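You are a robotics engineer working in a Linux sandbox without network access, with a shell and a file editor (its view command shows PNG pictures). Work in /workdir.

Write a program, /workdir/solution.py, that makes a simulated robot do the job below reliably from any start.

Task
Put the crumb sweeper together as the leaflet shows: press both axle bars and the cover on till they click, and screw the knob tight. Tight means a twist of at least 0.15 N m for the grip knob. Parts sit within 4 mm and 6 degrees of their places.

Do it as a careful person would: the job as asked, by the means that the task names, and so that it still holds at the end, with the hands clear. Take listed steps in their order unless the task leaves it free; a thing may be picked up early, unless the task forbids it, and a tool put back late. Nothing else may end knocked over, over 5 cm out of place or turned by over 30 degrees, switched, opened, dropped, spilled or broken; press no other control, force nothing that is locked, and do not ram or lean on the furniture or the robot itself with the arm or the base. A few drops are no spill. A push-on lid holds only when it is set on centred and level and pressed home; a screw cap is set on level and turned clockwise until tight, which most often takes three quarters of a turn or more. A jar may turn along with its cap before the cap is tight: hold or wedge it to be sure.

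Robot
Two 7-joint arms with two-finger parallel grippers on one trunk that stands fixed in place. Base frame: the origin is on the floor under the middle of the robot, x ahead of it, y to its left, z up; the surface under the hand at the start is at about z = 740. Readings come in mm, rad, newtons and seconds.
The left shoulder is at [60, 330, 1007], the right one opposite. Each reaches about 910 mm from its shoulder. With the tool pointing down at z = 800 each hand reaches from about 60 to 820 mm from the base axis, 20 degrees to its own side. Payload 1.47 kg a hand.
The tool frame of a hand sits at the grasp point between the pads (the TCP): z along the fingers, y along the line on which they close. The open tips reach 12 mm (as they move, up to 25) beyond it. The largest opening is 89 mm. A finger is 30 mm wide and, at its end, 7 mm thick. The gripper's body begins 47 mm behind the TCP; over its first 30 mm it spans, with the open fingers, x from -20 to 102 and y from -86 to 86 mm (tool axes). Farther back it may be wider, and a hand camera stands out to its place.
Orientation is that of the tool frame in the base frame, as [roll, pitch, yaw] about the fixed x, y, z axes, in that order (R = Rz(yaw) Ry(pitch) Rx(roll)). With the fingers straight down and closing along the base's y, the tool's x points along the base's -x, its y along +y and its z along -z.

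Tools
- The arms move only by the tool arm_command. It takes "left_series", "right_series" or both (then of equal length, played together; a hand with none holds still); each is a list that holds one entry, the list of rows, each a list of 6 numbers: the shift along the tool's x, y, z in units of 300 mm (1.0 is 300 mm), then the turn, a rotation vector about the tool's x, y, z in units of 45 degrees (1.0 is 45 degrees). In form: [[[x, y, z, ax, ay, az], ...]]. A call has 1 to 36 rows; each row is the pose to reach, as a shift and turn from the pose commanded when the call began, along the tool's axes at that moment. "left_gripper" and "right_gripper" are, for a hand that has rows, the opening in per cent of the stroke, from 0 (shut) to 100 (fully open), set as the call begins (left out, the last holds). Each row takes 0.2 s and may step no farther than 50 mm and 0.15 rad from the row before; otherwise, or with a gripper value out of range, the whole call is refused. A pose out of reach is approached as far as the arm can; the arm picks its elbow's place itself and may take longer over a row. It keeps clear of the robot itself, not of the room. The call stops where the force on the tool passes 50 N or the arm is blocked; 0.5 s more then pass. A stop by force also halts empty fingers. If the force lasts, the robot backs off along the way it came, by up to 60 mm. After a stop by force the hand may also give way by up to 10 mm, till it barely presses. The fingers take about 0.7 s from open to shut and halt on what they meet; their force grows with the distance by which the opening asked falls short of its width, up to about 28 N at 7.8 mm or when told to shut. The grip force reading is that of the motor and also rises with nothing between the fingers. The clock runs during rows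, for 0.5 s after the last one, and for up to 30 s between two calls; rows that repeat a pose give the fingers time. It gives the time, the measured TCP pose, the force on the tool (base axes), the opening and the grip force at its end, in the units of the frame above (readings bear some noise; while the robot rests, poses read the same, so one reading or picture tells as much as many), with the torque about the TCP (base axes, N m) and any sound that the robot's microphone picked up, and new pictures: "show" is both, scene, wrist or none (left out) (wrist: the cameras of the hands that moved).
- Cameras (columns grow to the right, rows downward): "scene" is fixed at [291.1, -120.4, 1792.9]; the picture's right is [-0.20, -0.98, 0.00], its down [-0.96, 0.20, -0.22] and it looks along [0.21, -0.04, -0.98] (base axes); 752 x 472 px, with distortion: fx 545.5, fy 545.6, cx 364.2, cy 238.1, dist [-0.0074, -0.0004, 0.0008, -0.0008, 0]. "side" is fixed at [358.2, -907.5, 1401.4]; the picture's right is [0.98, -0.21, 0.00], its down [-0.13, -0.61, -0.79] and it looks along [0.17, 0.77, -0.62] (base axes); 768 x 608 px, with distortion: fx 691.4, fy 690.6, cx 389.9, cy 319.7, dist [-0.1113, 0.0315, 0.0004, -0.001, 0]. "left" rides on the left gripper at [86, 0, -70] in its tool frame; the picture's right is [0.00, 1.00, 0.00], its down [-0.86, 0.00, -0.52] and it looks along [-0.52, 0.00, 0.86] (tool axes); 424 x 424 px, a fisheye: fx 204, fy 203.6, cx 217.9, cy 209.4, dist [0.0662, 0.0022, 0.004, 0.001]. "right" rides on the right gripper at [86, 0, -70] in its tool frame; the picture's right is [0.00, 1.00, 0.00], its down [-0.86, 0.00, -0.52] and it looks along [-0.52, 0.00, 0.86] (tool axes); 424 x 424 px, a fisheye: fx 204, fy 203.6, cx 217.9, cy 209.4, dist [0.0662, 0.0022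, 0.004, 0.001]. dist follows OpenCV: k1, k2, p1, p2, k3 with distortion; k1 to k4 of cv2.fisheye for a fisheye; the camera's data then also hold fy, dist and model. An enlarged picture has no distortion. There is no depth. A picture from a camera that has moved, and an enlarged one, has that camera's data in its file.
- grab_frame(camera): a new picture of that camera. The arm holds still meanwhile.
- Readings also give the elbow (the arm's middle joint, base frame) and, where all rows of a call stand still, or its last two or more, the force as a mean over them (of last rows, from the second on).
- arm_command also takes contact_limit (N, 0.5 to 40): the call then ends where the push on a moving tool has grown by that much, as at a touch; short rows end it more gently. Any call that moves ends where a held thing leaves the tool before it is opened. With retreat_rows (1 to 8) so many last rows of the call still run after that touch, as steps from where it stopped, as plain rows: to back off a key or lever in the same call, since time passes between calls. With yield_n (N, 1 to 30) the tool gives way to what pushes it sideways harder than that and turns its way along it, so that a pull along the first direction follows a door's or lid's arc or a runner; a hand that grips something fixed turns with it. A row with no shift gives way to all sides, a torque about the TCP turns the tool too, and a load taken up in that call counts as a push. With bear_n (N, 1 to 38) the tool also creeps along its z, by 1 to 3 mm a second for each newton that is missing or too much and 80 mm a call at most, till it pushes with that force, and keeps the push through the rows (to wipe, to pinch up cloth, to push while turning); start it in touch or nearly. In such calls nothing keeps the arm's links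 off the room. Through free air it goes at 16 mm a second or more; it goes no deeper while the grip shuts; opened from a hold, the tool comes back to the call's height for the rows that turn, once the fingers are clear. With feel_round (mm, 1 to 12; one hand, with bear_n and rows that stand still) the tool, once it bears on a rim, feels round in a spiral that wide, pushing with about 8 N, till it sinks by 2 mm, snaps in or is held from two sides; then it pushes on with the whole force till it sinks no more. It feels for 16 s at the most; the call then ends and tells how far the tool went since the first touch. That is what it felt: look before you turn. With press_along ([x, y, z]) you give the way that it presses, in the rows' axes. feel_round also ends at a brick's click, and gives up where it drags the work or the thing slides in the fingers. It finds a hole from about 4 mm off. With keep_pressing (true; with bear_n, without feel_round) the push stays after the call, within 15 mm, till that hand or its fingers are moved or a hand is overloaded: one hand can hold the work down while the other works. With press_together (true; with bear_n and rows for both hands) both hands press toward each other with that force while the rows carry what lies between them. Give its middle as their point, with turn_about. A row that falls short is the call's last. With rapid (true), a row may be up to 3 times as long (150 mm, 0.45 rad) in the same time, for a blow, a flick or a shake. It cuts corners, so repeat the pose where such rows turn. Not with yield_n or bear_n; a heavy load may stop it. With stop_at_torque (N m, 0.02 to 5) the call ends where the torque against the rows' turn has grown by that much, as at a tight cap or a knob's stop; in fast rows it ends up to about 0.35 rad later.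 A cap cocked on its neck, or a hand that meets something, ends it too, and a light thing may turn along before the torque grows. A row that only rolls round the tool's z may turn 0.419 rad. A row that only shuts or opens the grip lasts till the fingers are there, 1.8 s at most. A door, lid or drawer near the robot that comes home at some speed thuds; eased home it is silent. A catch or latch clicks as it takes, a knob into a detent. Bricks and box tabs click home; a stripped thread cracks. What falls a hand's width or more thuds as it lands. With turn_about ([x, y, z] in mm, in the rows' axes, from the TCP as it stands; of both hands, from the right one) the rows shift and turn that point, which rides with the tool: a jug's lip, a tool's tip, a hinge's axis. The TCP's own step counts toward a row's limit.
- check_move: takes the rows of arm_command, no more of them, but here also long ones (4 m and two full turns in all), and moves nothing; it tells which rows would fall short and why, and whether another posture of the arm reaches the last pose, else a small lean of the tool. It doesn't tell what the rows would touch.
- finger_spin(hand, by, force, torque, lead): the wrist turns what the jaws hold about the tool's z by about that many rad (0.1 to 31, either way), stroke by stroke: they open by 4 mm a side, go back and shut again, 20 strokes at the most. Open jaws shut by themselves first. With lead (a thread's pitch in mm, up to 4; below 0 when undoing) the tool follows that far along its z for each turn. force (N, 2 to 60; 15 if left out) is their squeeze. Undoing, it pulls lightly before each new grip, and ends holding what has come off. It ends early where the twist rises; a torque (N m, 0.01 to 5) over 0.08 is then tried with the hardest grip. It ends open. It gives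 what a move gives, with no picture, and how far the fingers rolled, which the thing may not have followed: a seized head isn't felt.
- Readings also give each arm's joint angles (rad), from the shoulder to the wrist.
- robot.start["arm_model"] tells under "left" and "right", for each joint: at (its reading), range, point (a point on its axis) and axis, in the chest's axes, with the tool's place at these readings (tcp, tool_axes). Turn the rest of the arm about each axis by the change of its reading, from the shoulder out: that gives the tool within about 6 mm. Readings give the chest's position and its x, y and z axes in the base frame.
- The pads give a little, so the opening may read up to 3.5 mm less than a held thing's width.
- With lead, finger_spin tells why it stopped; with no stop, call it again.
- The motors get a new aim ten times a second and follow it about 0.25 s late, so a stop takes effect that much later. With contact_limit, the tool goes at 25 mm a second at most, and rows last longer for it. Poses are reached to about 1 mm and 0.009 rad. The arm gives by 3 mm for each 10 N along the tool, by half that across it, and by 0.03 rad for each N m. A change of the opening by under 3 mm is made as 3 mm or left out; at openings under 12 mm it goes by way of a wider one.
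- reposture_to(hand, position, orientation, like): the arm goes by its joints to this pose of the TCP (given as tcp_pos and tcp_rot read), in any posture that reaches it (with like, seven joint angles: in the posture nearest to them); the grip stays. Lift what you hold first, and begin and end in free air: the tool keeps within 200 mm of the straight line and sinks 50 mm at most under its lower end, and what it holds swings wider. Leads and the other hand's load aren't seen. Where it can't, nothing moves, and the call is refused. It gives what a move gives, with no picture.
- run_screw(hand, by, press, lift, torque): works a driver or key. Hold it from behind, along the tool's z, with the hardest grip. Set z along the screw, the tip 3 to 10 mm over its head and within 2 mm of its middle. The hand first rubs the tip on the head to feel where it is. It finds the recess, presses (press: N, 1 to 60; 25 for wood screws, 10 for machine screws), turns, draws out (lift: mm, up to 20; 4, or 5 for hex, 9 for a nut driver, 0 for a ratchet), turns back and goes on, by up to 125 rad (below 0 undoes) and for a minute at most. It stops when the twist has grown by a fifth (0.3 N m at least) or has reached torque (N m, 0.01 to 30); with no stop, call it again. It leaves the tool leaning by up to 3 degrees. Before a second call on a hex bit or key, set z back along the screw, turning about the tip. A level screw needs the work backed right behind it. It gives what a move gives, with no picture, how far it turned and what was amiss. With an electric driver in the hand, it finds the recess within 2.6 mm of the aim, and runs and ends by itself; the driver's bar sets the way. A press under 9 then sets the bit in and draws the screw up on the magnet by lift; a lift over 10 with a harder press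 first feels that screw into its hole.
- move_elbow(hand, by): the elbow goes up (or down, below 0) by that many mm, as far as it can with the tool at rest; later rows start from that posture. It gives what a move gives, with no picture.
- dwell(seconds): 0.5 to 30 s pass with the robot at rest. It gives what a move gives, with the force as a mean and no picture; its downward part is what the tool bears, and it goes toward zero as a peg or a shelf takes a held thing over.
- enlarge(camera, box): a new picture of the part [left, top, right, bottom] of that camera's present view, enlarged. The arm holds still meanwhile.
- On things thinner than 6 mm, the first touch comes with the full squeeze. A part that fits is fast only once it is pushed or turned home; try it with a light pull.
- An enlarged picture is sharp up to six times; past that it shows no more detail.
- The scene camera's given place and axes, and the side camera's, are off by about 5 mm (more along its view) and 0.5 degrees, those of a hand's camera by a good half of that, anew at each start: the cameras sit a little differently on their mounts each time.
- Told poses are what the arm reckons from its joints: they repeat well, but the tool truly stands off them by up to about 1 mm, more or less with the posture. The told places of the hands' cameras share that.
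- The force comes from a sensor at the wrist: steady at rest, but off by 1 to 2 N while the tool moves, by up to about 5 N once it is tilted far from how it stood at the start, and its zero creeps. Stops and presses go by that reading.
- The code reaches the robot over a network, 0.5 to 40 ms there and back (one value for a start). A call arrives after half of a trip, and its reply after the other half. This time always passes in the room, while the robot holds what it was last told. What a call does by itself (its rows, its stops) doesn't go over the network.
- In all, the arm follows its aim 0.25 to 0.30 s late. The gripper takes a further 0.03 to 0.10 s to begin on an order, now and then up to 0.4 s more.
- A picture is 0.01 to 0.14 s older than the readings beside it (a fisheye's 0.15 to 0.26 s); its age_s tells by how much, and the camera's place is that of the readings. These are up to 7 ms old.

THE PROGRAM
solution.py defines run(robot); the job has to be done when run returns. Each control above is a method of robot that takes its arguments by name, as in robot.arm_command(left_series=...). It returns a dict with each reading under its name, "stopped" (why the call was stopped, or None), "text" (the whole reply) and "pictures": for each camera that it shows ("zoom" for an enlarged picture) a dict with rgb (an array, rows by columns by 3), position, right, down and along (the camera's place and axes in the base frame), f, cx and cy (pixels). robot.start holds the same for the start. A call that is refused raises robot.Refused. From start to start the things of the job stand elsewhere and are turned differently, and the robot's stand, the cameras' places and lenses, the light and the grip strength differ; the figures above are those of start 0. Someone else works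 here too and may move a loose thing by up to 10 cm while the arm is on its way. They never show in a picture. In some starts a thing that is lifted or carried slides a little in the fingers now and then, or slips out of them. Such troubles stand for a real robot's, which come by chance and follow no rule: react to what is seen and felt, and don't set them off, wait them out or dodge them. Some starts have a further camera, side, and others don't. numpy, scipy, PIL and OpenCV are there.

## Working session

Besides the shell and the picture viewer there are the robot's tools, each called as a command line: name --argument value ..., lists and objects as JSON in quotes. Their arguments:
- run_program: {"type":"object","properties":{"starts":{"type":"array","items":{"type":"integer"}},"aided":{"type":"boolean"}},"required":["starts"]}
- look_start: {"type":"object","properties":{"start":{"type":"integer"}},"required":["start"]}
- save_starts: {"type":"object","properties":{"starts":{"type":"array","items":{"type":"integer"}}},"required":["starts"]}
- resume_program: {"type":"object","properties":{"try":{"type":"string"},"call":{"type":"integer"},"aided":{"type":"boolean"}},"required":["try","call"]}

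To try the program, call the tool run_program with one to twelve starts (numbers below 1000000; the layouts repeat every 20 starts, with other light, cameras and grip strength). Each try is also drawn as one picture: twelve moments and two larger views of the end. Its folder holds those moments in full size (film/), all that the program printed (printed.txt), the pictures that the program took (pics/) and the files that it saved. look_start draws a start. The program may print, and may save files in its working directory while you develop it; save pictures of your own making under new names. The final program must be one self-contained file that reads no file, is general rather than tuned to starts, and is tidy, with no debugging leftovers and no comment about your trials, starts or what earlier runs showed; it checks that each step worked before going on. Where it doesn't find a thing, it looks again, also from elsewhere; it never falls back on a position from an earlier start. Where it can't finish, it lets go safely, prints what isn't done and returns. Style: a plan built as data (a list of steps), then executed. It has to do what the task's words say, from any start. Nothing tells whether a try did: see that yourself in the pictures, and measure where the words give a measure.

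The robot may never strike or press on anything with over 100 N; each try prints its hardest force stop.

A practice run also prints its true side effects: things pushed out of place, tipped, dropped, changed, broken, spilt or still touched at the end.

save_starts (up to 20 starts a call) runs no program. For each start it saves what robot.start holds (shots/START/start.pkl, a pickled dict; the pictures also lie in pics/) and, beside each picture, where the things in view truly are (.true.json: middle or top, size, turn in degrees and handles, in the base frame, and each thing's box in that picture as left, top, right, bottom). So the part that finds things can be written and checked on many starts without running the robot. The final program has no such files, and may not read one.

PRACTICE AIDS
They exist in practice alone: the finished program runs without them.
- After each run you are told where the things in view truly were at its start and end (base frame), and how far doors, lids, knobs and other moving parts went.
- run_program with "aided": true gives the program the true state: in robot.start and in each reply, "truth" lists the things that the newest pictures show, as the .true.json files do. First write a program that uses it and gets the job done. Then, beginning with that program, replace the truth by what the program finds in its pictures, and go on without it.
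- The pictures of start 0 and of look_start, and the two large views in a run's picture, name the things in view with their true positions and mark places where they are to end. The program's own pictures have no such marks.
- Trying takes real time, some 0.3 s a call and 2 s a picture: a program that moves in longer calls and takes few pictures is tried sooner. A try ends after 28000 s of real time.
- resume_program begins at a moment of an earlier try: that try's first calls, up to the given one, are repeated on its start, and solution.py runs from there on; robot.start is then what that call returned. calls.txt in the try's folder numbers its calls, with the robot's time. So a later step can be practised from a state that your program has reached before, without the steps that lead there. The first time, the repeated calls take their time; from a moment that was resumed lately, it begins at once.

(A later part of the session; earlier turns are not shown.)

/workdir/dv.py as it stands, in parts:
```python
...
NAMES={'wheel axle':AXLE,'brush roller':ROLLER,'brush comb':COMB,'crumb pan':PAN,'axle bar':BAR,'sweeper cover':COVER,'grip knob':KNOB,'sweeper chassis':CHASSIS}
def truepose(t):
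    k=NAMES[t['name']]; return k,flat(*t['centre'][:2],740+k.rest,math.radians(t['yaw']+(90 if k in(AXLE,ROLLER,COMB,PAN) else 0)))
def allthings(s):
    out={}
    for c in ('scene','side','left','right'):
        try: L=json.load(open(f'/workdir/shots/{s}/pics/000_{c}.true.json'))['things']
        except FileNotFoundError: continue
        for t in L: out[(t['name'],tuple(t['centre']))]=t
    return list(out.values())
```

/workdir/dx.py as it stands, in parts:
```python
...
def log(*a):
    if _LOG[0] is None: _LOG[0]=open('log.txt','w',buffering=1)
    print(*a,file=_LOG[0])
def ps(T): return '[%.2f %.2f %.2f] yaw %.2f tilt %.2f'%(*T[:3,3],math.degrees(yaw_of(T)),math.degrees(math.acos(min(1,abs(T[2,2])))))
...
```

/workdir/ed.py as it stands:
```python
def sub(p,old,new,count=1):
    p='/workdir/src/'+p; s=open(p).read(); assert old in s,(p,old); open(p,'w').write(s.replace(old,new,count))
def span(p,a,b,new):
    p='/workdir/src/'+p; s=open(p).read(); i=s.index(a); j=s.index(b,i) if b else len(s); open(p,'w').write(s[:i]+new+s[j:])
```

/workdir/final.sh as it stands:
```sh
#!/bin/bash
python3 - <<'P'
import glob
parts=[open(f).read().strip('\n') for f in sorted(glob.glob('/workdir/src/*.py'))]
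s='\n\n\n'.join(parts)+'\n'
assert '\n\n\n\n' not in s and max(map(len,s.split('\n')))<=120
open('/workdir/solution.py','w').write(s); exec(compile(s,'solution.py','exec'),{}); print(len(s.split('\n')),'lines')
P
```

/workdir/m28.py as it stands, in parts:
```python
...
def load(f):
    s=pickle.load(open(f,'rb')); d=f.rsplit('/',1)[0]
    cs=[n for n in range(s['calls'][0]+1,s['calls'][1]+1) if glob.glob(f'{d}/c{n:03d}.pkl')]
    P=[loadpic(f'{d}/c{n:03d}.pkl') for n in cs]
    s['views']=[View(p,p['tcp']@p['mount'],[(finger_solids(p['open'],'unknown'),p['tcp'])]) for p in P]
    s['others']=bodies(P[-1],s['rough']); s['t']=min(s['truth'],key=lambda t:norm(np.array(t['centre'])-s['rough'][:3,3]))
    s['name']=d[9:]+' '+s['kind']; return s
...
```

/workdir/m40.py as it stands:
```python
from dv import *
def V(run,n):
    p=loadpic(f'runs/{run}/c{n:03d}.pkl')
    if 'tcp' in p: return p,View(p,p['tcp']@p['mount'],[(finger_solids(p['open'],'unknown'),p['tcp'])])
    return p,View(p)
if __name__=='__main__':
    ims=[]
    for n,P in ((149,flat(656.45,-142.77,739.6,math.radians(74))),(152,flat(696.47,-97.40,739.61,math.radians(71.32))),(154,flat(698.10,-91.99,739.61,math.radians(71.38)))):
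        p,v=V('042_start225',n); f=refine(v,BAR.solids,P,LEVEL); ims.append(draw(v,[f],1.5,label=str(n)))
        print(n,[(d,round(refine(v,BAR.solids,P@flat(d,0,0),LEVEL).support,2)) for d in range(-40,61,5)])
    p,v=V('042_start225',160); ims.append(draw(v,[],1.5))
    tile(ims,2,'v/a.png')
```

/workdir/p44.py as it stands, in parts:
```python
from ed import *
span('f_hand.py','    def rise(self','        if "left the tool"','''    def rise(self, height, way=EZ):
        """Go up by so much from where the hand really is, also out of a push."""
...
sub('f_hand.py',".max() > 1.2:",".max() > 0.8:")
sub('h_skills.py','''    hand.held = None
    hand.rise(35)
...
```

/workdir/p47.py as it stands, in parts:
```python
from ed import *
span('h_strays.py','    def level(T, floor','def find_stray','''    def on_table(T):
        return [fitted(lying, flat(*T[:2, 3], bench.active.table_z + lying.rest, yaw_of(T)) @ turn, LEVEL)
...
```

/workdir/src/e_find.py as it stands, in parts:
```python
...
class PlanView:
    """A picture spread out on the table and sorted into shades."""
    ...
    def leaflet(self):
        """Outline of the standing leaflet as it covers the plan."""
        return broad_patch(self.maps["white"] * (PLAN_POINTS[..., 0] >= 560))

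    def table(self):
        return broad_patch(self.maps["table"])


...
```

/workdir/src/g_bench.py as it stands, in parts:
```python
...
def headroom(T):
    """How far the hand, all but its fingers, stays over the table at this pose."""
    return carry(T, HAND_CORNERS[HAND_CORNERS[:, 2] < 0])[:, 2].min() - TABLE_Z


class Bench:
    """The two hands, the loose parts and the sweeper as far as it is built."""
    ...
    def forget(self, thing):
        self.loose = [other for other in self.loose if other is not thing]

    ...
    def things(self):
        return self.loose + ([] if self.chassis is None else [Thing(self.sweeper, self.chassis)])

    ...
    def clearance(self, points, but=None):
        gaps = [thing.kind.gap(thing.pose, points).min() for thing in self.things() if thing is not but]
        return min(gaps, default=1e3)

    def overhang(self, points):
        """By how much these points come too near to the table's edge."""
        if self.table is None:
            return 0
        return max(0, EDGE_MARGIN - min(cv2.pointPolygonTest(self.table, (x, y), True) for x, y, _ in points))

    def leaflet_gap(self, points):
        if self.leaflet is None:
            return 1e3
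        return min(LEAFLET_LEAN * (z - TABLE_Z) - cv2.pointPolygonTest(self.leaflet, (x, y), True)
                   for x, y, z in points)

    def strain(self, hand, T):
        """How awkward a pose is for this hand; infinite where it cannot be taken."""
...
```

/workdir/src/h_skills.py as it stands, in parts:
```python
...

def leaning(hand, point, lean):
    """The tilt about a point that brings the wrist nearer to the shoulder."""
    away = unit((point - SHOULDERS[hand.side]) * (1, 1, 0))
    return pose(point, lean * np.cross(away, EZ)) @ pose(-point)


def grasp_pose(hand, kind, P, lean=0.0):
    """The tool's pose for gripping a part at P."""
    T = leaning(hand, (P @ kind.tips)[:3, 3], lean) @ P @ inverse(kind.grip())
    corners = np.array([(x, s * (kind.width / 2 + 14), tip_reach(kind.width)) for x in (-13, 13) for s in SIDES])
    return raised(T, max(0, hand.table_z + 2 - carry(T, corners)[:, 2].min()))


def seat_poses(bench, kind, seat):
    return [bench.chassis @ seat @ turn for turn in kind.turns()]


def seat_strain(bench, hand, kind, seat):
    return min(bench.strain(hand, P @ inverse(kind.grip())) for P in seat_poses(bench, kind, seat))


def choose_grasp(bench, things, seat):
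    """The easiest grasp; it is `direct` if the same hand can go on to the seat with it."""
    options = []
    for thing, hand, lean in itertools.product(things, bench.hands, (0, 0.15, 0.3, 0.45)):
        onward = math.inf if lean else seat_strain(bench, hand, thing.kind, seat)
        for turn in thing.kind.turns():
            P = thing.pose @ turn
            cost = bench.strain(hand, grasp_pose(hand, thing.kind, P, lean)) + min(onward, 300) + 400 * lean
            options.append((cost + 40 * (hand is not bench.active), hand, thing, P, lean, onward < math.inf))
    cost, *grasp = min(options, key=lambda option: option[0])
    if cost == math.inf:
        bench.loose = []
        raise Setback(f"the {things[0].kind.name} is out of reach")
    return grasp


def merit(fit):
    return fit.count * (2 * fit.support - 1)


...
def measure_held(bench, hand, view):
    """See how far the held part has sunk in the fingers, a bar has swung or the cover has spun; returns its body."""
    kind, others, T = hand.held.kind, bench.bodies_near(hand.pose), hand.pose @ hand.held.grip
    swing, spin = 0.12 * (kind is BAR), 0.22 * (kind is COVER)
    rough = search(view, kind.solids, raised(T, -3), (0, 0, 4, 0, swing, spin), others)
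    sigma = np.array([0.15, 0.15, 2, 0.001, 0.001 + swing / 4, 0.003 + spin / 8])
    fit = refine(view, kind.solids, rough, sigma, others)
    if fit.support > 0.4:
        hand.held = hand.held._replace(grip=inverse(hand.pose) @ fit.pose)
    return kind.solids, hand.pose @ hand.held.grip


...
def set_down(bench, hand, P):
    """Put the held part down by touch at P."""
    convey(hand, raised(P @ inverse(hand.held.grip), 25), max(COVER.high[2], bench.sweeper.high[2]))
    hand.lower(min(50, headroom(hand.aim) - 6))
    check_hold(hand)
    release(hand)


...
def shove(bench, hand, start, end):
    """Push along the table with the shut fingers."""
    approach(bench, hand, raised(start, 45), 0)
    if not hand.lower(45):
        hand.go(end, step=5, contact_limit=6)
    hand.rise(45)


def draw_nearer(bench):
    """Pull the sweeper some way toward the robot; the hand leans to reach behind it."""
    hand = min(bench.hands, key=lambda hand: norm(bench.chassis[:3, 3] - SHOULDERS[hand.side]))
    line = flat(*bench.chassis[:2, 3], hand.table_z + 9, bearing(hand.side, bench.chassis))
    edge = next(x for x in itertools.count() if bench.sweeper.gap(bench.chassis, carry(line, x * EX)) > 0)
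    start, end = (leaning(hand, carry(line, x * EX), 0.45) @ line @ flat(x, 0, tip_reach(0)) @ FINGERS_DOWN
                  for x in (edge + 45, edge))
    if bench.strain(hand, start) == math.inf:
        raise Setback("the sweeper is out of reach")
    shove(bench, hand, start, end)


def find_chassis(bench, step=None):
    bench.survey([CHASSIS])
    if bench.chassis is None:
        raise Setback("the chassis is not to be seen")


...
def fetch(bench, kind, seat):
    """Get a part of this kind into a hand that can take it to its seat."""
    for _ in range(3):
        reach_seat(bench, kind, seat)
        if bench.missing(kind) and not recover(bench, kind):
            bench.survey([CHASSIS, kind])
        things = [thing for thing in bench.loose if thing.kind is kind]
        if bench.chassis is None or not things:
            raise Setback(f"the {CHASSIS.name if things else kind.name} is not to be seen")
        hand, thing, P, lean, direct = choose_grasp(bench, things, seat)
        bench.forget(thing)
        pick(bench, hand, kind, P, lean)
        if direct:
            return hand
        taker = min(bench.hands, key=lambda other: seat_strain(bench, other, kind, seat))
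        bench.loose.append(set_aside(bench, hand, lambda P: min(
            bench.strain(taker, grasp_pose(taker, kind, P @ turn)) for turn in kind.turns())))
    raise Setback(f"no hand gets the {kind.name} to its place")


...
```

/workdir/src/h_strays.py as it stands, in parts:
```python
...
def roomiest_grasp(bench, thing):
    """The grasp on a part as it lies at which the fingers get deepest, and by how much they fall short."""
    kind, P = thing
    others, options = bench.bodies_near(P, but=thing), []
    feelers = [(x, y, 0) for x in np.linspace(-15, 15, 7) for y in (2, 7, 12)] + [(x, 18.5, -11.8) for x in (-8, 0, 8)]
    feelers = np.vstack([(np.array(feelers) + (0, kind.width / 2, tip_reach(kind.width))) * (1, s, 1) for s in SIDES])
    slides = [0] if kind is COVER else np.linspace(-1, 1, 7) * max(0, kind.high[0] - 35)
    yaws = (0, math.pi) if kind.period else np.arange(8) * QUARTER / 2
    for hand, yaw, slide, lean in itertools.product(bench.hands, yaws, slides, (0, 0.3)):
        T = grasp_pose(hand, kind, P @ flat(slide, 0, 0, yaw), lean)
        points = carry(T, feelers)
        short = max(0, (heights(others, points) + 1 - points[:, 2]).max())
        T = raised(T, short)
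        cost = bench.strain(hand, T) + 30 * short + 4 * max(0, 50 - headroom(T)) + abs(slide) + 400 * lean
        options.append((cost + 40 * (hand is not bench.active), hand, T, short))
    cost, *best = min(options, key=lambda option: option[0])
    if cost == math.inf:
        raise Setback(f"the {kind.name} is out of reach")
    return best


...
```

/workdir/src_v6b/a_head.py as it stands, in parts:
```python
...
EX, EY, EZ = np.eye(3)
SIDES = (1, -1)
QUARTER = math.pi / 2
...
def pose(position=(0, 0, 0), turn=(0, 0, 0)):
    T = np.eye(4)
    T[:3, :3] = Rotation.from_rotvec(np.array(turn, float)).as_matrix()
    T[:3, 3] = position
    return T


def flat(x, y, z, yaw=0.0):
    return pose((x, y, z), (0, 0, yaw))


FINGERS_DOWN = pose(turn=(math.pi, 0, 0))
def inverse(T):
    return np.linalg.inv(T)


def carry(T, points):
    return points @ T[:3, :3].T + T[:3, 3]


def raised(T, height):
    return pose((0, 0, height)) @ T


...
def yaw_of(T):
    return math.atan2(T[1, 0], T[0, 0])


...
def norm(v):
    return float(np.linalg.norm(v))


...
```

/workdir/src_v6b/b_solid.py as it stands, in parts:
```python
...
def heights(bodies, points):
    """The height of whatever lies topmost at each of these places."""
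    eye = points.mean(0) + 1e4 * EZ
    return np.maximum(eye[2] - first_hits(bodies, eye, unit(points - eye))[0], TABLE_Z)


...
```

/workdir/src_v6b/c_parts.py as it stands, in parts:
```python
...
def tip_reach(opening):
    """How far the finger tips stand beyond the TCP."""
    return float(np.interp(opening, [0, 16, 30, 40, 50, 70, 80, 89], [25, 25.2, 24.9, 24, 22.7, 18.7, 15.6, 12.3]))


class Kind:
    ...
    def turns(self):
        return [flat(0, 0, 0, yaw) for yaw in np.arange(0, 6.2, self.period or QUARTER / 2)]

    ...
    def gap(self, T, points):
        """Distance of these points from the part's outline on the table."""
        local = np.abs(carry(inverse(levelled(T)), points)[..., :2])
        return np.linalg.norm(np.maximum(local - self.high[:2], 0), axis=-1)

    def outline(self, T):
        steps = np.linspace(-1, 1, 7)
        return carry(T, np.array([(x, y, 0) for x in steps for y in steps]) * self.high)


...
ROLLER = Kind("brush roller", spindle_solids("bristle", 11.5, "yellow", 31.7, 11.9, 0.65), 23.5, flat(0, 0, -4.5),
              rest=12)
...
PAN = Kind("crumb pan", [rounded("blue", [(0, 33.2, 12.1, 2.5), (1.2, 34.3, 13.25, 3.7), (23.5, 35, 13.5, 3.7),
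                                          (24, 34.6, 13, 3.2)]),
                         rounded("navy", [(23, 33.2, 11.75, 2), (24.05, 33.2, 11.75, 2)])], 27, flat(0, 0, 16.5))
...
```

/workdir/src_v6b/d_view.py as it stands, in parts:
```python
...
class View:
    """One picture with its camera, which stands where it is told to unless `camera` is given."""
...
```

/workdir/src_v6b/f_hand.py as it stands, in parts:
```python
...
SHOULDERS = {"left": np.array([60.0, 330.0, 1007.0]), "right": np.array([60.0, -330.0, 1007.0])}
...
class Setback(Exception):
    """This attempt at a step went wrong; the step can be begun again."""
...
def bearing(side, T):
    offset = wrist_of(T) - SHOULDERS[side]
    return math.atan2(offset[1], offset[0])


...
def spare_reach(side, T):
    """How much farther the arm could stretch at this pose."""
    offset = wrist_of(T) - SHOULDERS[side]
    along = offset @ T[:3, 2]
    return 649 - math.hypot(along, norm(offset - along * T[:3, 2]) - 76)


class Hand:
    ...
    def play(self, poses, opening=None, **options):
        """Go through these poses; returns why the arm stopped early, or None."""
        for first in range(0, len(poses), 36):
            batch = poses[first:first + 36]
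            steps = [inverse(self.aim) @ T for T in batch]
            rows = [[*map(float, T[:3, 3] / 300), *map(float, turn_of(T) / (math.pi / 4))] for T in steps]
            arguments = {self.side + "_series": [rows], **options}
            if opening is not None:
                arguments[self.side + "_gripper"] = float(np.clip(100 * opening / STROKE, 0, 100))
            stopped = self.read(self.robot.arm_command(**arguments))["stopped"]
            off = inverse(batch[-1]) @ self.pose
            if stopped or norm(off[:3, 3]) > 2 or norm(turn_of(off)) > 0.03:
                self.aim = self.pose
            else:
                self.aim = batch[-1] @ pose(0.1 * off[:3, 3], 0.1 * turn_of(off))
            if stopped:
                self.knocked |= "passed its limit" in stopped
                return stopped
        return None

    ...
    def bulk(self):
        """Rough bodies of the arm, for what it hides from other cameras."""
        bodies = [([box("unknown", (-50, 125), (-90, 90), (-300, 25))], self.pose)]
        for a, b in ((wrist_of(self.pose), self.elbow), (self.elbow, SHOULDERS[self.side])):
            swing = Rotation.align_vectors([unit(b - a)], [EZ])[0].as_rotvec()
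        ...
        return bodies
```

```bash
cd /workdir && cp -r src src_v7a && cat > p48.py <<'E'
from ed import *
sub('f_hand.py','self.knocked |= "passed its limit" in stopped','self.knocked |= "passed its limit" in stopped and "bear_n" not in options')
sub('h_skills.py','''    if fit.support > 0.4:
        hand.held''','''    if fit.support > 0.5:
        hand.held''')
sub('h_skills.py','''def leaning(hand, point, lean):''','''LEANS = (0, 0.15, 0.3, 0.45)


def leaning(hand, point, lean):''')
sub('h_skills.py','''def seat_poses(bench''','''def grasp_strain(bench, hand, kind, P, lean=0.0):
    """How awkward a grasp is; infinite also where the lean would take one finger over the part."""
    T = grasp_pose(hand, kind, P, lean)
    tips = np.array([[(x, s * kind.width / 2, tip_reach(kind.width)) for x in (-13, 13)] for s in SIDES])
    if lean and carry(T, tips)[..., 2].min(1).max() > (P @ kind.tips)[2, 3] + 3:
        return math.inf
    return bench.strain(hand, T) + 400 * lean


def seat_poses(bench''')
span('h_skills.py','def choose_grasp','def merit','''def choose_grasp(bench, things, seat):
    """The easiest grasp; it is `direct` if the same hand can go on to the seat with it."""
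    options = []
    for thing, hand, lean in itertools.product(things, bench.hands, LEANS):
        onward = math.inf if lean else seat_strain(bench, hand, thing.kind, seat)
        for turn in thing.kind.turns():
            P = thing.pose @ turn
            cost = grasp_strain(bench, hand, thing.kind, P, lean) + min(onward, 300)
            options.append((cost + 40 * (hand is not bench.active), hand, thing, P, lean, onward < math.inf))
    cost, *grasp = min(options, key=lambda option: option[0])
    if cost == math.inf:
        bench.forget(things[0])
        raise draw_nearer(bench, *things[0], 60)
    return grasp


''')
span('h_skills.py','def draw_nearer','def find_chassis','''def draw_nearer(bench, kind, P, way):
    """Pull what is out of reach some way toward the robot; the hand leans to get behind it."""
    hand = min(bench.hands, key=lambda hand: norm(P[:3, 3] - SHOULDERS[hand.side]))
    for lean in (0.45, 0.6):
        line = flat(*P[:2, 3], hand.table_z + 2.5 + 15 * math.sin(lean), bearing(hand.side, P))
        edge = next(x for x in itertools.count() if kind.gap(P, carry(line, x * EX)) > 0)
        start, end = (leaning(hand, carry(line, x * EX), lean) @ line @ flat(x, 0, tip_reach(0)) @ FINGERS_DOWN
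                      for x in (edge + 45, edge + 20 - way))
        if bench.strain(hand, start) < math.inf:
            shove(bench, hand, start, end)
            return Setback(f"the {kind.name} had to be drawn nearer")
    return Setback(f"the {kind.name} is out of reach")


''')
sub('h_skills.py','''        draw_nearer(bench)
        bench.chassis = None
        raise Setback("the sweeper had to be drawn nearer")''','''        P, bench.chassis = bench.chassis, None
        raise draw_nearer(bench, bench.sweeper, P, 20)''')
sub('h_skills.py','''            bench.strain(taker, grasp_pose(taker, kind, P @ turn)) for turn in kind.turns())))''','''            grasp_strain(bench, taker, kind, P @ turn) for turn in kind.turns())))''')
sub('h_strays.py','''    for hand, yaw, slide, lean in itertools.product(bench.hands, yaws, slides, (0, 0.3)):
        T = grasp_pose(hand, kind, P @ flat(slide, 0, 0, yaw), lean)
        points = carry(T, feelers)
        short = max(0, (heights(others, points) + 1 - points[:, 2]).max())
        T = raised(T, short)
        cost = bench.strain(hand, T) + 30 * short + 4 * max(0, 50 - headroom(T)) + abs(slide) + 400 * lean
        options.append((cost + 40 * (hand is not bench.active), hand, T, short))
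    cost, *best = min(options, key=lambda option: option[0])
    if cost == math.inf:
        raise Setback(f"the {kind.name} is out of reach")
''','''    for hand, yaw, slide, lean in itertools.product(bench.hands, yaws, slides, LEANS):
        U = P @ flat(slide, 0, 0, yaw)
        T = grasp_pose(hand, kind, U, lean)
        points = carry(T, feelers)
        short = max(0, (heights(others, points) + 1 - points[:, 2]).max())
        T = raised(T, short)
        cost = grasp_strain(bench, hand, kind, U, lean) + 30 * short + 4 * max(0, 50 - headroom(T)) + abs(slide)
        options.append((cost + 40 * (hand is not bench.active), hand, T, short))
    cost, *best = min(options, key=lambda option: option[0])
    if cost == math.inf:
        raise draw_nearer(bench, kind, P, 60)
''')
E
python3 p48.py && ./final.sh && grep -h "== PICK" runs/04*/log.txt runs/03*/log.txt | grep -v "lean 0$" | sort | uniq -c; cat src/e_find.py
```

```text
1729 lines
      1 == PICK axle bar right lean 0.15
      3 == PICK brush roller left lean 0.15
      1 == PICK brush roller left lean 0.3
      2 == PICK crumb pan left lean 0.15
      1 == PICK crumb pan left lean 0.3
      1 == PICK crumb pan left lean 0.45
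      3 == PICK crumb pan right lean 0.3


# ---------------------------------------------------------------- finding things by colour

PLAN_STEP = 2.0
PLAN_POINTS = np.stack(np.meshgrid(np.arange(150, 960, PLAN_STEP), np.arange(-680, 520, PLAN_STEP),
                                   [TABLE_Z + 10]), -1)[:, :, 0]
WORK_AREA = (np.abs(PLAN_POINTS[..., :2] - (500, -40)) < (240, 420)).all(-1)
# Bounds of log brightness, log(red / green) and log(blue / green), each against the table's.
SHADES = {"table": [((-0.6, -0.06, -0.08), (0.3, 0.06, 0.045))],
          "white": [((0.12, -0.1, 0.03), (2, 0.05, 0.2))],
          "dark": [((-4, -0.2, 0.06), (-0.1, 0.06, 0.28)), ((-4, -0.2, -0.12), (-0.5, 0.1, 0.28))],
          "yellow": [((-4, 0.0, -3), (1, 0.3, -0.15))],
          "green": [((-4, -3, -0.6), (1, -0.18, -0.05))],
          "blue": [((-4, -3, 0.25), (1, -0.15, 3))],
          "red": [((-4, 0.3, -0.2), (1, 3, 0.4))]}
SHADE_OF = np.array([{"grey": "dark", "black": "dark", "navy": "blue", "bristle": "yellow"}.get(p, p) for p in PAINTS])
LEVEL = np.array([5, 5, 0.1, 0.001, 0.001, 0.1])


class PlanView:
    """A picture spread out on the table and sorted into shades."""

    def __init__(self, view):
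        self.view = view
        pixels = view.project(PLAN_POINTS)
        rays = unit(PLAN_POINTS - view.eye)
        seen = view.shows(pixels) & (rays[..., 2] < -0.5)
        seen[seen] = np.isinf(first_hits(view.hides, view.eye, rays[seen])[0])
        self.seen = seen
        middle = np.median(PLAN_POINTS[seen if seen.any() else WORK_AREA], 0)
        blur = max(0.5, 0.4 * PLAN_STEP / view.mm_per_pixel(middle))
        rgb = view.sample(pixels, cv2.GaussianBlur(view.rgb.astype(np.float32), (0, 0), blur)) + 6
        colour = np.log(np.dstack([rgb.mean(2), rgb[..., 0] / rgb[..., 1], rgb[..., 2] / rgb[..., 1]]))
        lit = seen & (colour[..., 0] > 3.7)
        bins = np.arange(-0.25, 0.15, 0.01)
        counts = np.histogram2d(*colour[lit & WORK_AREA, 1:].T, [bins, bins])[0]
        hue = bins[np.array(np.unravel_index(cv2.GaussianBlur(counts, (0, 0), 1.5).argmax(), counts.shape))] + 0.005
        bare = lit & (np.abs(colour[..., 1:] - hue).max(2) < 0.04)
        sums = cv2.blur(np.dstack([colour[..., 0] * bare, bare]), (75, 75))
        usual = np.median(colour[bare, 0]) if bare.any() else 4.6
        colour[..., 0] -= (sums[..., 0] + 0.02 * usual) / (sums[..., 1] + 0.02)
        colour[..., 1:] -= hue
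        self.maps = {shade: (seen & np.any([cv2.inRange(colour, *b) for b in bounds], 0)).astype(np.float32)
                     for shade, bounds in SHADES.items()}

    def candidates(self, kind, allowed):
        """Poses at which the shades lie as they do on the part and on the table around it."""
        best, angle = np.zeros((2, *allowed.shape), np.float32)
        for yaw in np.arange(0, kind.period or 0.01, min(0.2, 8 / kind.high[0])):
            shares = [cv2.filter2D(self.maps[shade], -1, mask / mask.sum(), borderType=cv2.BORDER_CONSTANT)
                      for shade, mask in stencils(kind, yaw).items()]
            score = np.prod(np.maximum(shares, 0), 0) ** (2 / len(shares)) * allowed
            angle[score > best] = yaw
            best = np.maximum(best, score)
        for _ in range(4):
            spot = np.unravel_index(best.argmax(), best.shape)
            if best[spot] < 0.25:
                return
            T = flat(*PLAN_POINTS[spot][:2], TABLE_Z + kind.rest, angle[spot])
            yield T, best[spot]
            best[kind.gap(T, PLAN_POINTS) < 12] = 0

    def find(self, kind, allowed):
        """Poses of such parts, the surest first."""
        found = []
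        for T, score in self.candidates(kind, allowed):
            T = search(self.view, kind.solids, T, (14, 14, 0, 0, 0, 0.2 if kind.period else 0))
            fit = refine(self.view, kind.solids, T, LEVEL)
            if fit.support > 0.5 and score * fit.support > 0.25:
                found.append((score * fit.support, fit.pose))
        return [T for _, T in sorted(found, key=lambda f: -f[0])]

    def agreement(self, solids, T, others):
        """How well the shades bear out a body at T: the share of its least matching shade."""
        near = np.linalg.norm(PLAN_POINTS - T[:3, 3], axis=-1) < 160
        eye, rays = self.view.eye, unit(PLAN_POINTS[near] - self.view.eye)
        reach, paint, _ = first_hits([(solids, T)], eye, rays)
        shown = (reach < first_hits([*others, *self.view.hides], eye, rays)[0]) & self.seen[near]
        areas = {shade: shown & (SHADE_OF[paint] == shade) for shade in SHADES}
        return min((self.maps[shade][near][area].mean() for shade, area in areas.items()
                    if area.sum() > 0.2 * shown.sum()), default=0.0)

    def patches(self, kind, bodies, margin):
        """Patches of the part's colour that lie `margin` clear of that colour on the known bodies;
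        each as a pose along it."""
        shade, known = SHADE_OF[kind.solids[0].paint], np.zeros(self.seen.shape, np.uint8)
        eye = self.view.eye
        known[self.seen] = SHADE_OF[first_hits(bodies, eye, unit(PLAN_POINTS[self.seen] - eye))[1]] == shade
        clear = cv2.distanceTransform(1 - known, cv2.DIST_L2, 3) > margin / PLAN_STEP
        odd = self.maps[shade].astype(np.uint8) * clear
        odd = cv2.morphologyEx(cv2.morphologyEx(odd, cv2.MORPH_CLOSE, np.ones((3, 3))), cv2.MORPH_OPEN, np.ones((3, 3)))
        count, labels, stats, _ = cv2.connectedComponentsWithStats(odd)
        usual = stencils(kind, 0.0)[shade].sum()
        for label in sorted(range(1, count), key=lambda label: -stats[label, cv2.CC_STAT_AREA]):
            if 0.25 < stats[label, cv2.CC_STAT_AREA] / usual < 5 and WORK_AREA[labels == label].any():
                cells = PLAN_POINTS[labels == label]
                along = np.linalg.eigh(np.cov(cells[:, :2].T))[1][:, 1]
                yield flat(*cells.mean(0), math.atan2(along[1], along[0]))

    def leaflet(self):
        """Outline of the standing leaflet as it covers the plan."""
        return broad_patch(self.maps["white"] * (PLAN_POINTS[..., 0] >= 560))

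    def table(self):
        return broad_patch(self.maps["table"])


def broad_patch(mask):
    """The convex outline of the largest broad patch in a plan view's mask, or None."""
    def rims(image):
        return cv2.findContours(image, cv2.RETR_EXTERNAL, cv2.CHAIN_APPROX_SIMPLE)[0]

    mask = cv2.morphologyEx(mask.astype(np.uint8), cv2.MORPH_CLOSE, np.ones((3, 3)))
    filled = cv2.drawContours(np.zeros_like(mask), rims(mask), -1, 1, -1)
    rim = max(rims(cv2.morphologyEx(filled, cv2.MORPH_OPEN, np.ones((13, 13)))), key=cv2.contourArea, default=None)
    if rim is None or cv2.contourArea(rim) * PLAN_STEP ** 2 < 12000:
        return None
    columns, rows = cv2.convexHull(rim)[:, 0].T
    return PLAN_POINTS[rows, columns, :2].astype(np.float32)


@functools.lru_cache(maxsize=None)
def stencils(kind, yaw):
    """Where each shade shows when the part is seen from straight above, and a rim of table round it."""
    half = math.ceil((norm(kind.high[:2]) + 14) / PLAN_STEP)
    line = np.arange(-half, half + 1) * PLAN_STEP
    points = np.stack(np.meshgrid(line, line, [0]), -1).reshape(-1, 3)
    eye = 1e4 * EZ
    paint = first_hits([(kind.solids, flat(0, 0, 0, yaw))], eye, unit(points - eye))[1].reshape(len(line), -1)
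    shade = SHADE_OF[paint]
    away = cv2.distanceTransform((paint == TABLE).astype(np.uint8), cv2.DIST_L2, 3) * PLAN_STEP
    masks = {name: shade == name for name in SHADES if (shade == name).sum() > 0.1 * (paint != TABLE).sum()}
    masks["table"] = (away > 5) & (away < 13)
    return {name: mask.astype(np.float32) for name, mask in masks.items()}
```

```bash
cd /workdir && for f in $(grep -l "lean 0\.[34]" runs/0*/log.txt); do echo $f; grep -A12 "PICK.*lean 0\.[34]" $f | grep -E "PICK|fit_on_table|fit sight|grip<grasp|SETBACK" | cut -c1-150; done 2>&1 | tail -70
```

```text
runs/014_start103/log.txt
== PICK brush roller left lean 0.3
      fit sight [733.45 64.21 751.76] yaw -104.65 tilt 0.00 sup 0.87 n 176
      fit sight [733.24 63.46 751.76] yaw -104.64 tilt 0.01 sup 0.85 n 208
runs/016_start112/log.txt
== PICK crumb pan right lean 0.3
      fit sight [742.37 -17.39 740.20] yaw 16.62 tilt 0.00 sup 0.62 n 148
      fit sight [741.59 -17.77 740.19] yaw 16.72 tilt 0.01 sup 0.84 n 201
runs/022_start10/log.txt
== PICK brush roller left lean 0.3
      fit sight [765.14 59.10 752.01] yaw -39.34 tilt 0.01 sup 0.81 n 190
      fit sight [765.00 58.76 751.98] yaw -39.59 tilt 0.00 sup 0.75 n 215
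#98 202s grip<grasp<pick l [758.70 61.90 772.40] yaw -39.99 tilt 17.36 F [-0.3  0.1 -0.1] T [-0.01 -0.04 -0.02] o 24.0 q7 -0.20
runs/023_start10/log.txt
== PICK brush roller left lean 0.3
      fit sight [764.88 59.52 752.01] yaw -39.49 tilt 0.00 sup 0.76 n 189
      fit sight [764.72 58.50 751.97] yaw -39.74 tilt 0.00 sup 0.76 n 217
#109 188s grip<grasp<pick l [758.10 61.00 771.90] yaw -40.91 tilt 17.29 F [-0.1  0.1  0.2] T [-0.02 -0.02 -0.03] o 24.0 q7 -0.16
runs/026_start10/log.txt
== PICK brush roller left lean 0.3
      fit fit_on_table [765.23 59.20 751.81] yaw -39.46 tilt 0.00 sup 0.77 n 187
      fit fit_on_table [765.28 58.60 751.83] yaw -39.36 tilt 0.01 sup 0.78 n 214
#190 366s grip<grasp<pick l [757.80 61.10 771.70] yaw -40.28 tilt 17.34 F [0.1 0.3 0. ] T [-0.03  0.01 -0.04] o 24.0 q7 -0.23
SETBACK the brush roller has slipped
runs/027_start152/log.txt
== PICK crumb pan right lean 0.3
      fit fit_on_table [741.32 -15.95 739.32] yaw 17.74 tilt 0.00 sup 0.70 n 147
      fit fit_on_table [740.54 -16.59 739.28] yaw 16.09 tilt 0.01 sup 0.79 n 202
#145 228s grip<grasp<pick r [734.50 -19.70 779.50] yaw 15.53 tilt 17.12 F [0.6 0.1 0.1] T [-0.01  0.08  0.01] o 27.1 q7 0.23
runs/041_start112/log.txt
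== PICK crumb pan right lean 0.3
      fit fit_on_table [742.54 -17.79 740.42] yaw 16.86 tilt 0.00 sup 0.72 n 148
      fit fit_on_table [741.92 -17.46 740.42] yaw 17.19 tilt 0.01 sup 0.83 n 202
#145 231s grip<grasp<pick r [736.10 -20.60 781.70] yaw 16.79 tilt 17.25 F [ 0.3  0.2 -0.1] T [-0.02  0.03 -0.02] o 27.1 q7 0.51
runs/042_start112/log.txt
== PICK crumb pan right lean 0.3
      fit fit_on_table [742.46 -17.77 740.28] yaw 16.48 tilt 0.00 sup 0.74 n 146
      fit fit_on_table [741.55 -17.45 740.26] yaw 17.12 tilt 0.01 sup 0.88 n 202
#145 474s grip<grasp<pick r [734.90 -20.50 780.80] yaw 16.79 tilt 17.16 F [0.  0.4 0.5] T [-0.08 -0.02 -0.03] o 27.1 q7 0.52
runs/043_start228/log.txt
== PICK crumb pan left lean 0.3
SETBACK the arm did not get where it was sent
== PICK crumb pan left lean 0.45
      fit fit_on_table [824.46 83.34 739.97] yaw -74.45 tilt 0.00 sup 0.91 n 136
      fit fit_on_table [824.10 83.65 739.98] yaw -74.85 tilt 0.01 sup 0.87 n 256
#152 232s grip<grasp<pick l [813.70 86.80 779.80] yaw -77.41 tilt 25.88 F [ 0.1 -0.3  1.3] T [0.03 0.01 0.02] o 29.9 q7 -0.84
runs/043_start230/log.txt
== PICK brush roller left lean 0.3
      fit fit_on_table [765.43 58.06 751.99] yaw -39.82 tilt 0.00 sup 0.73 n 193
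      fit fit_on_table [764.87 57.50 751.98] yaw -39.86 tilt 0.00 sup 0.76 n 213
#72 128s grip<grasp<pick l [757.70 60.40 772.00] yaw -40.62 tilt 17.07 F [ 0.1 -0.2  0.1] T [0.01 0.02 0.01] o 24.0 q7 -0.16
runs/043_start232/log.txt
== PICK crumb pan right lean 0.3
      fit fit_on_table [741.87 -17.38 739.96] yaw 17.19 tilt 0.00 sup 0.80 n 150
      fit fit_on_table [741.29 -17.08 739.93] yaw 17.35 tilt 0.01 sup 0.75 n 204
#179 291s grip<grasp<pick r [735.00 -20.50 780.70] yaw 17.19 tilt 17.16 F [ 0.1  1.2 -0.2] T [-0.18  0.   -0.04] o 27.2 q7 0.46
```

```bash
cd /workdir && ls shots | tr '\n' ' '; ls shots/0 shots/0/pics; python3 -c "
import json;d=json.load(open([f for f in __import__('glob').glob('shots/0/pics/*scene*.true.json')][0]));print(json.dumps(d)[:1800])"; cat dv.py | head -40; cat m42.py | head -30
```

```text
0 1 10 11 12 13 14 15 16 17 18 19 2 3 4 5 6 7 8 9 shots/0:
pics
start.pkl

shots/0/pics:
000_left.json
000_left.png
000_left.true.json
000_right.json
000_right.png
000_right.true.json
000_scene.json
000_scene.png
000_scene.true.json
000_side.json
000_side.png
000_side.true.json
{"time_s": 0.0, "things": [{"name": "sweeper chassis", "centre": [493.0, -165.0, 754.0], "size": [192.0, 92.0, 27.0], "yaw": -91.0, "tilt": 0, "foot_top_z": [740.0, 767.0], "box": [311, 228, 416, 288]}, {"name": "wheel axle", "centre": [690.0, 103.0, 749.0], "size": [18.0, 90.0, 18.0], "yaw": -71.0, "tilt": 0, "foot_top_z": [740.0, 758.0], "box": [201, 168, 225, 206]}, {"name": "brush roller", "centre": [585.0, -147.0, 752.0], "size": [24.0, 90.0, 24.0], "yaw": 24.0, "tilt": 0, "foot_top_z": [740.0, 764.0], "box": [326, 197, 364, 226]}, {"name": "crumb pan", "centre": [665.0, -32.0, 752.0], "size": [27.0, 70.0, 24.0], "yaw": 97.0, "tilt": 0, "foot_top_z": [740.0, 764.0], "box":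 [270, 166, 294, 204]}, {"name": "wheel axle", "centre": [425.0, 76.0, 749.0], "size": [18.0, 90.0, 18.0], "yaw": 136.0, "tilt": 0, "foot_top_z": [740.0, 758.0], "box": [226, 301, 266, 329]}, {"name": "brush roller", "centre": [350.0, -64.0, 752.0], "size": [24.0, 90.0, 24.0], "yaw": 148.0, "tilt": 0, "foot_top_z": [740.0, 764.0], "box": [304, 327, 348, 352]}, {"name": "crumb pan", "centre": [471.0, -18.0, 752.0], "size": [27.0, 70.0, 24.0], "yaw": 61.0, "tilt": 0, "foot_top_z": [740.0, 764.0], "box": [278, 261, 304, 300]}, {"name": "brush comb", "centre": [436.0, 179.0, 751.0], "size": [8.0, 90.0, 23.0], "yaw": 179.0, "tilt": 0, "foot_top_z": [740.0, 763.0], "box": [177, 314, 216, 325]}, {"name": "axle bar", "centre": [397.0, -250.0, 745.0], "size": [186.0, 10.0, 10.0], "yaw": -95.0, "tilt": 0, "foot_top_z": [740.0, 750.0], "box": [368, 287, 465, 304]}, {"name": "axle bar", "centre": [673.0, -215.0, 745.0], "size": [186.0, 10.0, 10.0], "yaw": -84.0, "tilt": 0, "foot_top_z": [740.0, 750.0], "box": [325, 150, 415, 181]}, {"name": "sweeper cover", "centre": [571.0, -444.0, 762.0], "size": [199.0, 99
# development helpers
import glob,pickle,json,sys,time
for f in sorted(glob.glob('/workdir/src/*.py')):
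    exec(compile(open(f).read(),f,'exec'))
np.set_printoptions(precision=2,suppress=True,linewidth=170)
def loadpic(path):
    if path.endswith('.pkl'): return pickle.load(open(path,'rb'))
    p=json.load(open(path[:-4]+'.json')); p['rgb']=cv2.imread(path)[...,::-1].copy(); return p
def draw(view,fits,s=2,gain=1.4,label=''):
    im=cv2.resize(np.clip(view.rgb[...,::-1]*float(gain),0,255).astype(np.uint8),None,fx=s,fy=s,interpolation=cv2.INTER_CUBIC)
    for f in fits:
        if f is None or f.points is None: continue
        px=view.project(carry(f.pose,f.points)); m=((px-f.targets)*f.across).sum(1)
        for p,e,w in zip(px,m,f.weights):
            col=(0,255,0) if (w>0 and abs(e)<1) else ((0,200,255) if w>0 else (0,0,255))
            cv2.circle(im,tuple(np.round(((p+.5)*s-.5)*16).astype(int)),12,col,-1,cv2.LINE_AA,4)
    cv2.putText(im,label,(4,14),0,0.5,(0,255,255))
    return im
def tile(ims,cols,out):
    h=max(i.shape[0] for i in ims); w=max(i.shape[1] for i in ims)
    W=np.zeros((h*((len(ims)+cols-1)//cols),w*cols,3),np.uint8)
    for k,i in enumerate(ims): W[(k//cols)*h:(k//cols)*h+i.shape[0],(k%cols)*w:(k%cols)*w+i.shape[1]]=i
    cv2.imwrite(out,W)
def ps(T): return '[%.2f %.2f %.2f] yaw %.2f tilt %.2f'%(*T[:3,3],math.degrees(yaw_of(T)),math.degrees(math.acos(min(1,abs(T[2,2])))))

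NAMES={'wheel axle':AXLE,'brush roller':ROLLER,'brush comb':COMB,'crumb pan':PAN,'axle bar':BAR,'sweeper cover':COVER,'grip knob':KNOB,'sweeper chassis':CHASSIS}
def truepose(t):
    k=NAMES[t['name']]; return k,flat(*t['centre'][:2],740+k.rest,math.radians(t['yaw']+(90 if k in(AXLE,ROLLER,COMB,PAN) else 0)))
def allthings(s):
    out={}
    for c in ('scene','side','left','right'):
        try: L=json.load(open(f'/workdir/shots/{s}/pics/000_{c}.true.json'))['things']
        except FileNotFoundError: continue
        for t in L: out[(t['name'],tuple(t['centre']))]=t
    return list(out.values())
from m40 import *
import re as _re
KN={k.name:k for k in (AXLE,ROLLER,COMB,PAN,BAR,COVER,KNOB)}
def bench_of(p):
    b=Bench.__new__(Bench); b.loose=[Thing(KN[n],T) for n,T in p['loose']]; b.chassis=p['chassis']; b.leaflet=p['leaflet']; b.table=None
    b.build([Thing(KN[n],T) for n,T in p['fitted']])
    class H: table_z=p['table_z']
    b.active=H; return b
def case(run,a,c):
    pa,va=V(run,a); pb,vb=V(run,c); b=bench_of(pb)
    over=(pa['tcp']+pb['tcp'])/2@flat(40,0,120)
    return b,[va,vb],levelled(over)
def cases(runs):
    for f in runs:
        run=f.split('/')[-2]; pics=[]
        for l in open(f):
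            m=_re.match(r'#(\d+) pic \w+ look<look_round',l)
            if m: pics.append(int(m[1]))
            m=_re.match(r'STRAY (.*?) (None|\(.*?\)) truth (.*)',l)
            if m: yield run,pics[-2],pics[-1],KN[m[1]],m[2],m[3]
if __name__=='__main__':
    for a,c in ((299,301),(309,311),(323,325)):
        b,views,spot=case('042_start112',a,c); print(ps(spot)); others=b.bodies_near(spot)
        pp=[[p for p in PlanView(v).patches(KNOB,others,4)] for v in views]
        print([[p[:2,3] for p in q] for q in pp])
        if all(pp): print('tri',ps(triangulate(KNOB,views,[q[0] for q in pp])))
```

```bash
cd /workdir && cat > m51.py <<'E'
from dv import *
import collections
rng=np.random.default_rng(0); C=collections.defaultdict(collections.Counter); ex=collections.defaultdict(list)
class R: pass
for s in range(20):
    R.start=pickle.load(open(f'shots/{s}/start.pkl','rb')); b=Bench(R,[])
    plan=PlanView(View(R.start['pictures']['scene'],hides=[x for h in b.hands for x in h.bulk()]))
    b.table,b.leaflet=plan.table(),plan.leaflet()
    if s<3: print(b.table.min(0),b.table.max(0),b.leaflet.min(0),b.leaflet.max(0))
    for t in allthings(s):
        if t['name'] not in NAMES or t['name']=='sweeper chassis': continue
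        k,P0=truepose(t)
        for i in range(31):
            a=rng.uniform(0,6.28); d=rng.uniform(40,100)*(i>0)
            P=flat(d*math.cos(a),d*math.sin(a),0)@P0@flat(0,0,0,rng.uniform(-.3,.3)*(i>0))
            if b.overhang(k.outline(P)[[0,6,42,48]])>35 and i: continue
            r=None
            for lean in LEANS:
                if min(grasp_strain(b,h,k,P@u,lean) for h in b.hands for u in k.turns())<math.inf: r=lean; break
            if r is None:
                globals()['shove']=lambda *a:None
                r='draw' if 'drawn' in str(draw_nearer(b,k,P,60)) else 'NONE'
                if r=='NONE':
                    lf=b.leaflet; b.leaflet=None
                    if min(grasp_strain(b,h,k,P@u,l) for h in b.hands for u in k.turns() for l in LEANS)<math.inf: r='LEAFLET'
                    b.leaflet=lf; ex[k.name].append((s,r,*P[:2,3].astype(int).tolist(),int(math.degrees(yaw_of(P)))))
            C[k.name,i>0][r]+=1
for k in sorted(C): print(k,dict(C[k]))
for k in ex: print(k,ex[k][:8])
E
python3 m51.py
```

```text
[ 500. -220.] [958. 310.] [ 754. -444.] [958.  46.]
[ 180. -364.] [934. 416.] [ 698. -180.] [944. 108.]
[ 272. -448.] [958. 512.] [ 706. -162.] [942. 268.]
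('axle bar', False) {0: 40}
('axle bar', True) {0: 707, 0.15: 4, 0.3: 1}
('brush roller', False) {0: 38, 0.15: 2}
('brush roller', True) {0: 827, 0.15: 25, 'LEAFLET': 6, 0.3: 7, 0.45: 8, 'NONE': 17}
('comb', False) {0: 20}
('comb', True) {0: 432, 0.15: 6}
('cover', False) {0: 20}
('cover', True) {0: 209, 0.15: 6}
('crumb pan', False) {0: 38, 0.15: 2}
('crumb pan', True) {0: 910, 0.45: 8, 0.15: 58, 0.3: 25, 'LEAFLET': 43}
('grip knob', False) {0: 20}
('grip knob', True) {0: 303}
('wheel axle', False) {0: 40}
('wheel axle', True) {0.15: 6, 0: 899, 0.3: 2, 'LEAFLET': 1}
crumb pan [(0, 'LEAFLET', 751, -35, -173), (3, 'LEAFLET', 787, 235, -172), (3, 'LEAFLET', 792, 220, -170), (3, 'LEAFLET', 770, -136, -72), (3, 'LEAFLET', 776, -87, -60), (3, 'LEAFLET', 774, -13, -90), (4, 'LEAFLET', 754, 130, 124), (4, 'LEAFLET', 781, 165, 123)]
brush roller [(2, 'LEAFLET', 713, 47, -172), (2, 'LEAFLET', 702, 88, 162), (3, 'LEAFLET', 772, 90, 58), (3, 'NONE', 809, 47, 86), (3, 'NONE', 776, 81, 91), (3, 'NONE', 814, 102, 91), (3, 'LEAFLET', 776, 134, 85), (3, 'NONE', 819, 36, 83)]
wheel axle [(11, 'LEAFLET', 722, -47, -122)]
```

```bash
cd /workdir && cat > p49.py <<'E'
from ed import *
sub('h_skills.py','(P @ kind.tips)[2, 3] + 3:','(P @ kind.tips)[2, 3] + max(3, kind.width / 4):')
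E
python3 p49.py && ./final.sh && cat > e13.py <<'E'

# parts pushed out to the edge of reach, lying across it
import random
_seen=set(); _f0=fetch
def _far(bench,hand,kind):
    grip=hand.held.grip; S=SHOULDERS[hand.side]; opts=[]
    for b in np.arange(-0.9,0.9,0.05):
        for yaw in (QUARTER,-QUARTER):
            for r in range(700,500,-5):
                Q=flat(S[0],S[1],hand.table_z+kind.rest,b)@flat(r,0,0,yaw)
                if bench.strain(hand,Q@inverse(grip))<math.inf and spare_reach(hand.side,Q@inverse(grip))>12: break
            else: continue
            if spare_reach(hand.side,Q@inverse(grip))>30: continue
            d=np.array([math.cos(b),math.sin(b),0]); way=105 if kind in (ROLLER,PAN) else 75
            pts=np.vstack([kind.outline(pose(d*x)@Q) for x in (-50,0,way/2,way+20)])
            other=[h for h in bench.hands if h is not hand][0]
            if norm((Q[:3,3]-SHOULDERS[other.side])[:2])<r: continue
            if bench.clearance(pts)>10 and bench.overhang(pts)<25: opts.append((bench.leaflet_gap(pts),Q,b,d,way))
    if not opts: return False
    g,Q,b,d,way=max(opts,key=lambda o:o[0]); log('FAR',kind.name,ps(Q),g)
    if g<30: return False
    set_down(bench,hand,Q)
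    line=flat(*Q[:2,3],hand.table_z+9,b); e=kind.high[1]
    a,z=(leaning(hand,carry(line,x*EX),0.45)@line@flat(x,0,tip_reach(0))@FINGERS_DOWN for x in (-e-25,-e-13+way))
    shove(bench,hand,a,z); return True
def fetch(bench,kind,seat):
    hand=_f0(bench,kind,seat)
    key=(kind.name,tuple(seat[:2,3]))
    if key not in _seen:
        _seen.add(key)
        if _far(bench,hand,kind): raise Setback('injected')
    return hand
_d0=draw_nearer
def draw_nearer(bench,kind,P,way):
    log('DRAW',kind.name,ps(P)); return _d0(bench,kind,P,way)
PLAN=[PLAN[i] for i in (0,1,2,3,4,6,7,8,10)]
E
./mk.sh e13.py
```

```text
1729 lines
```

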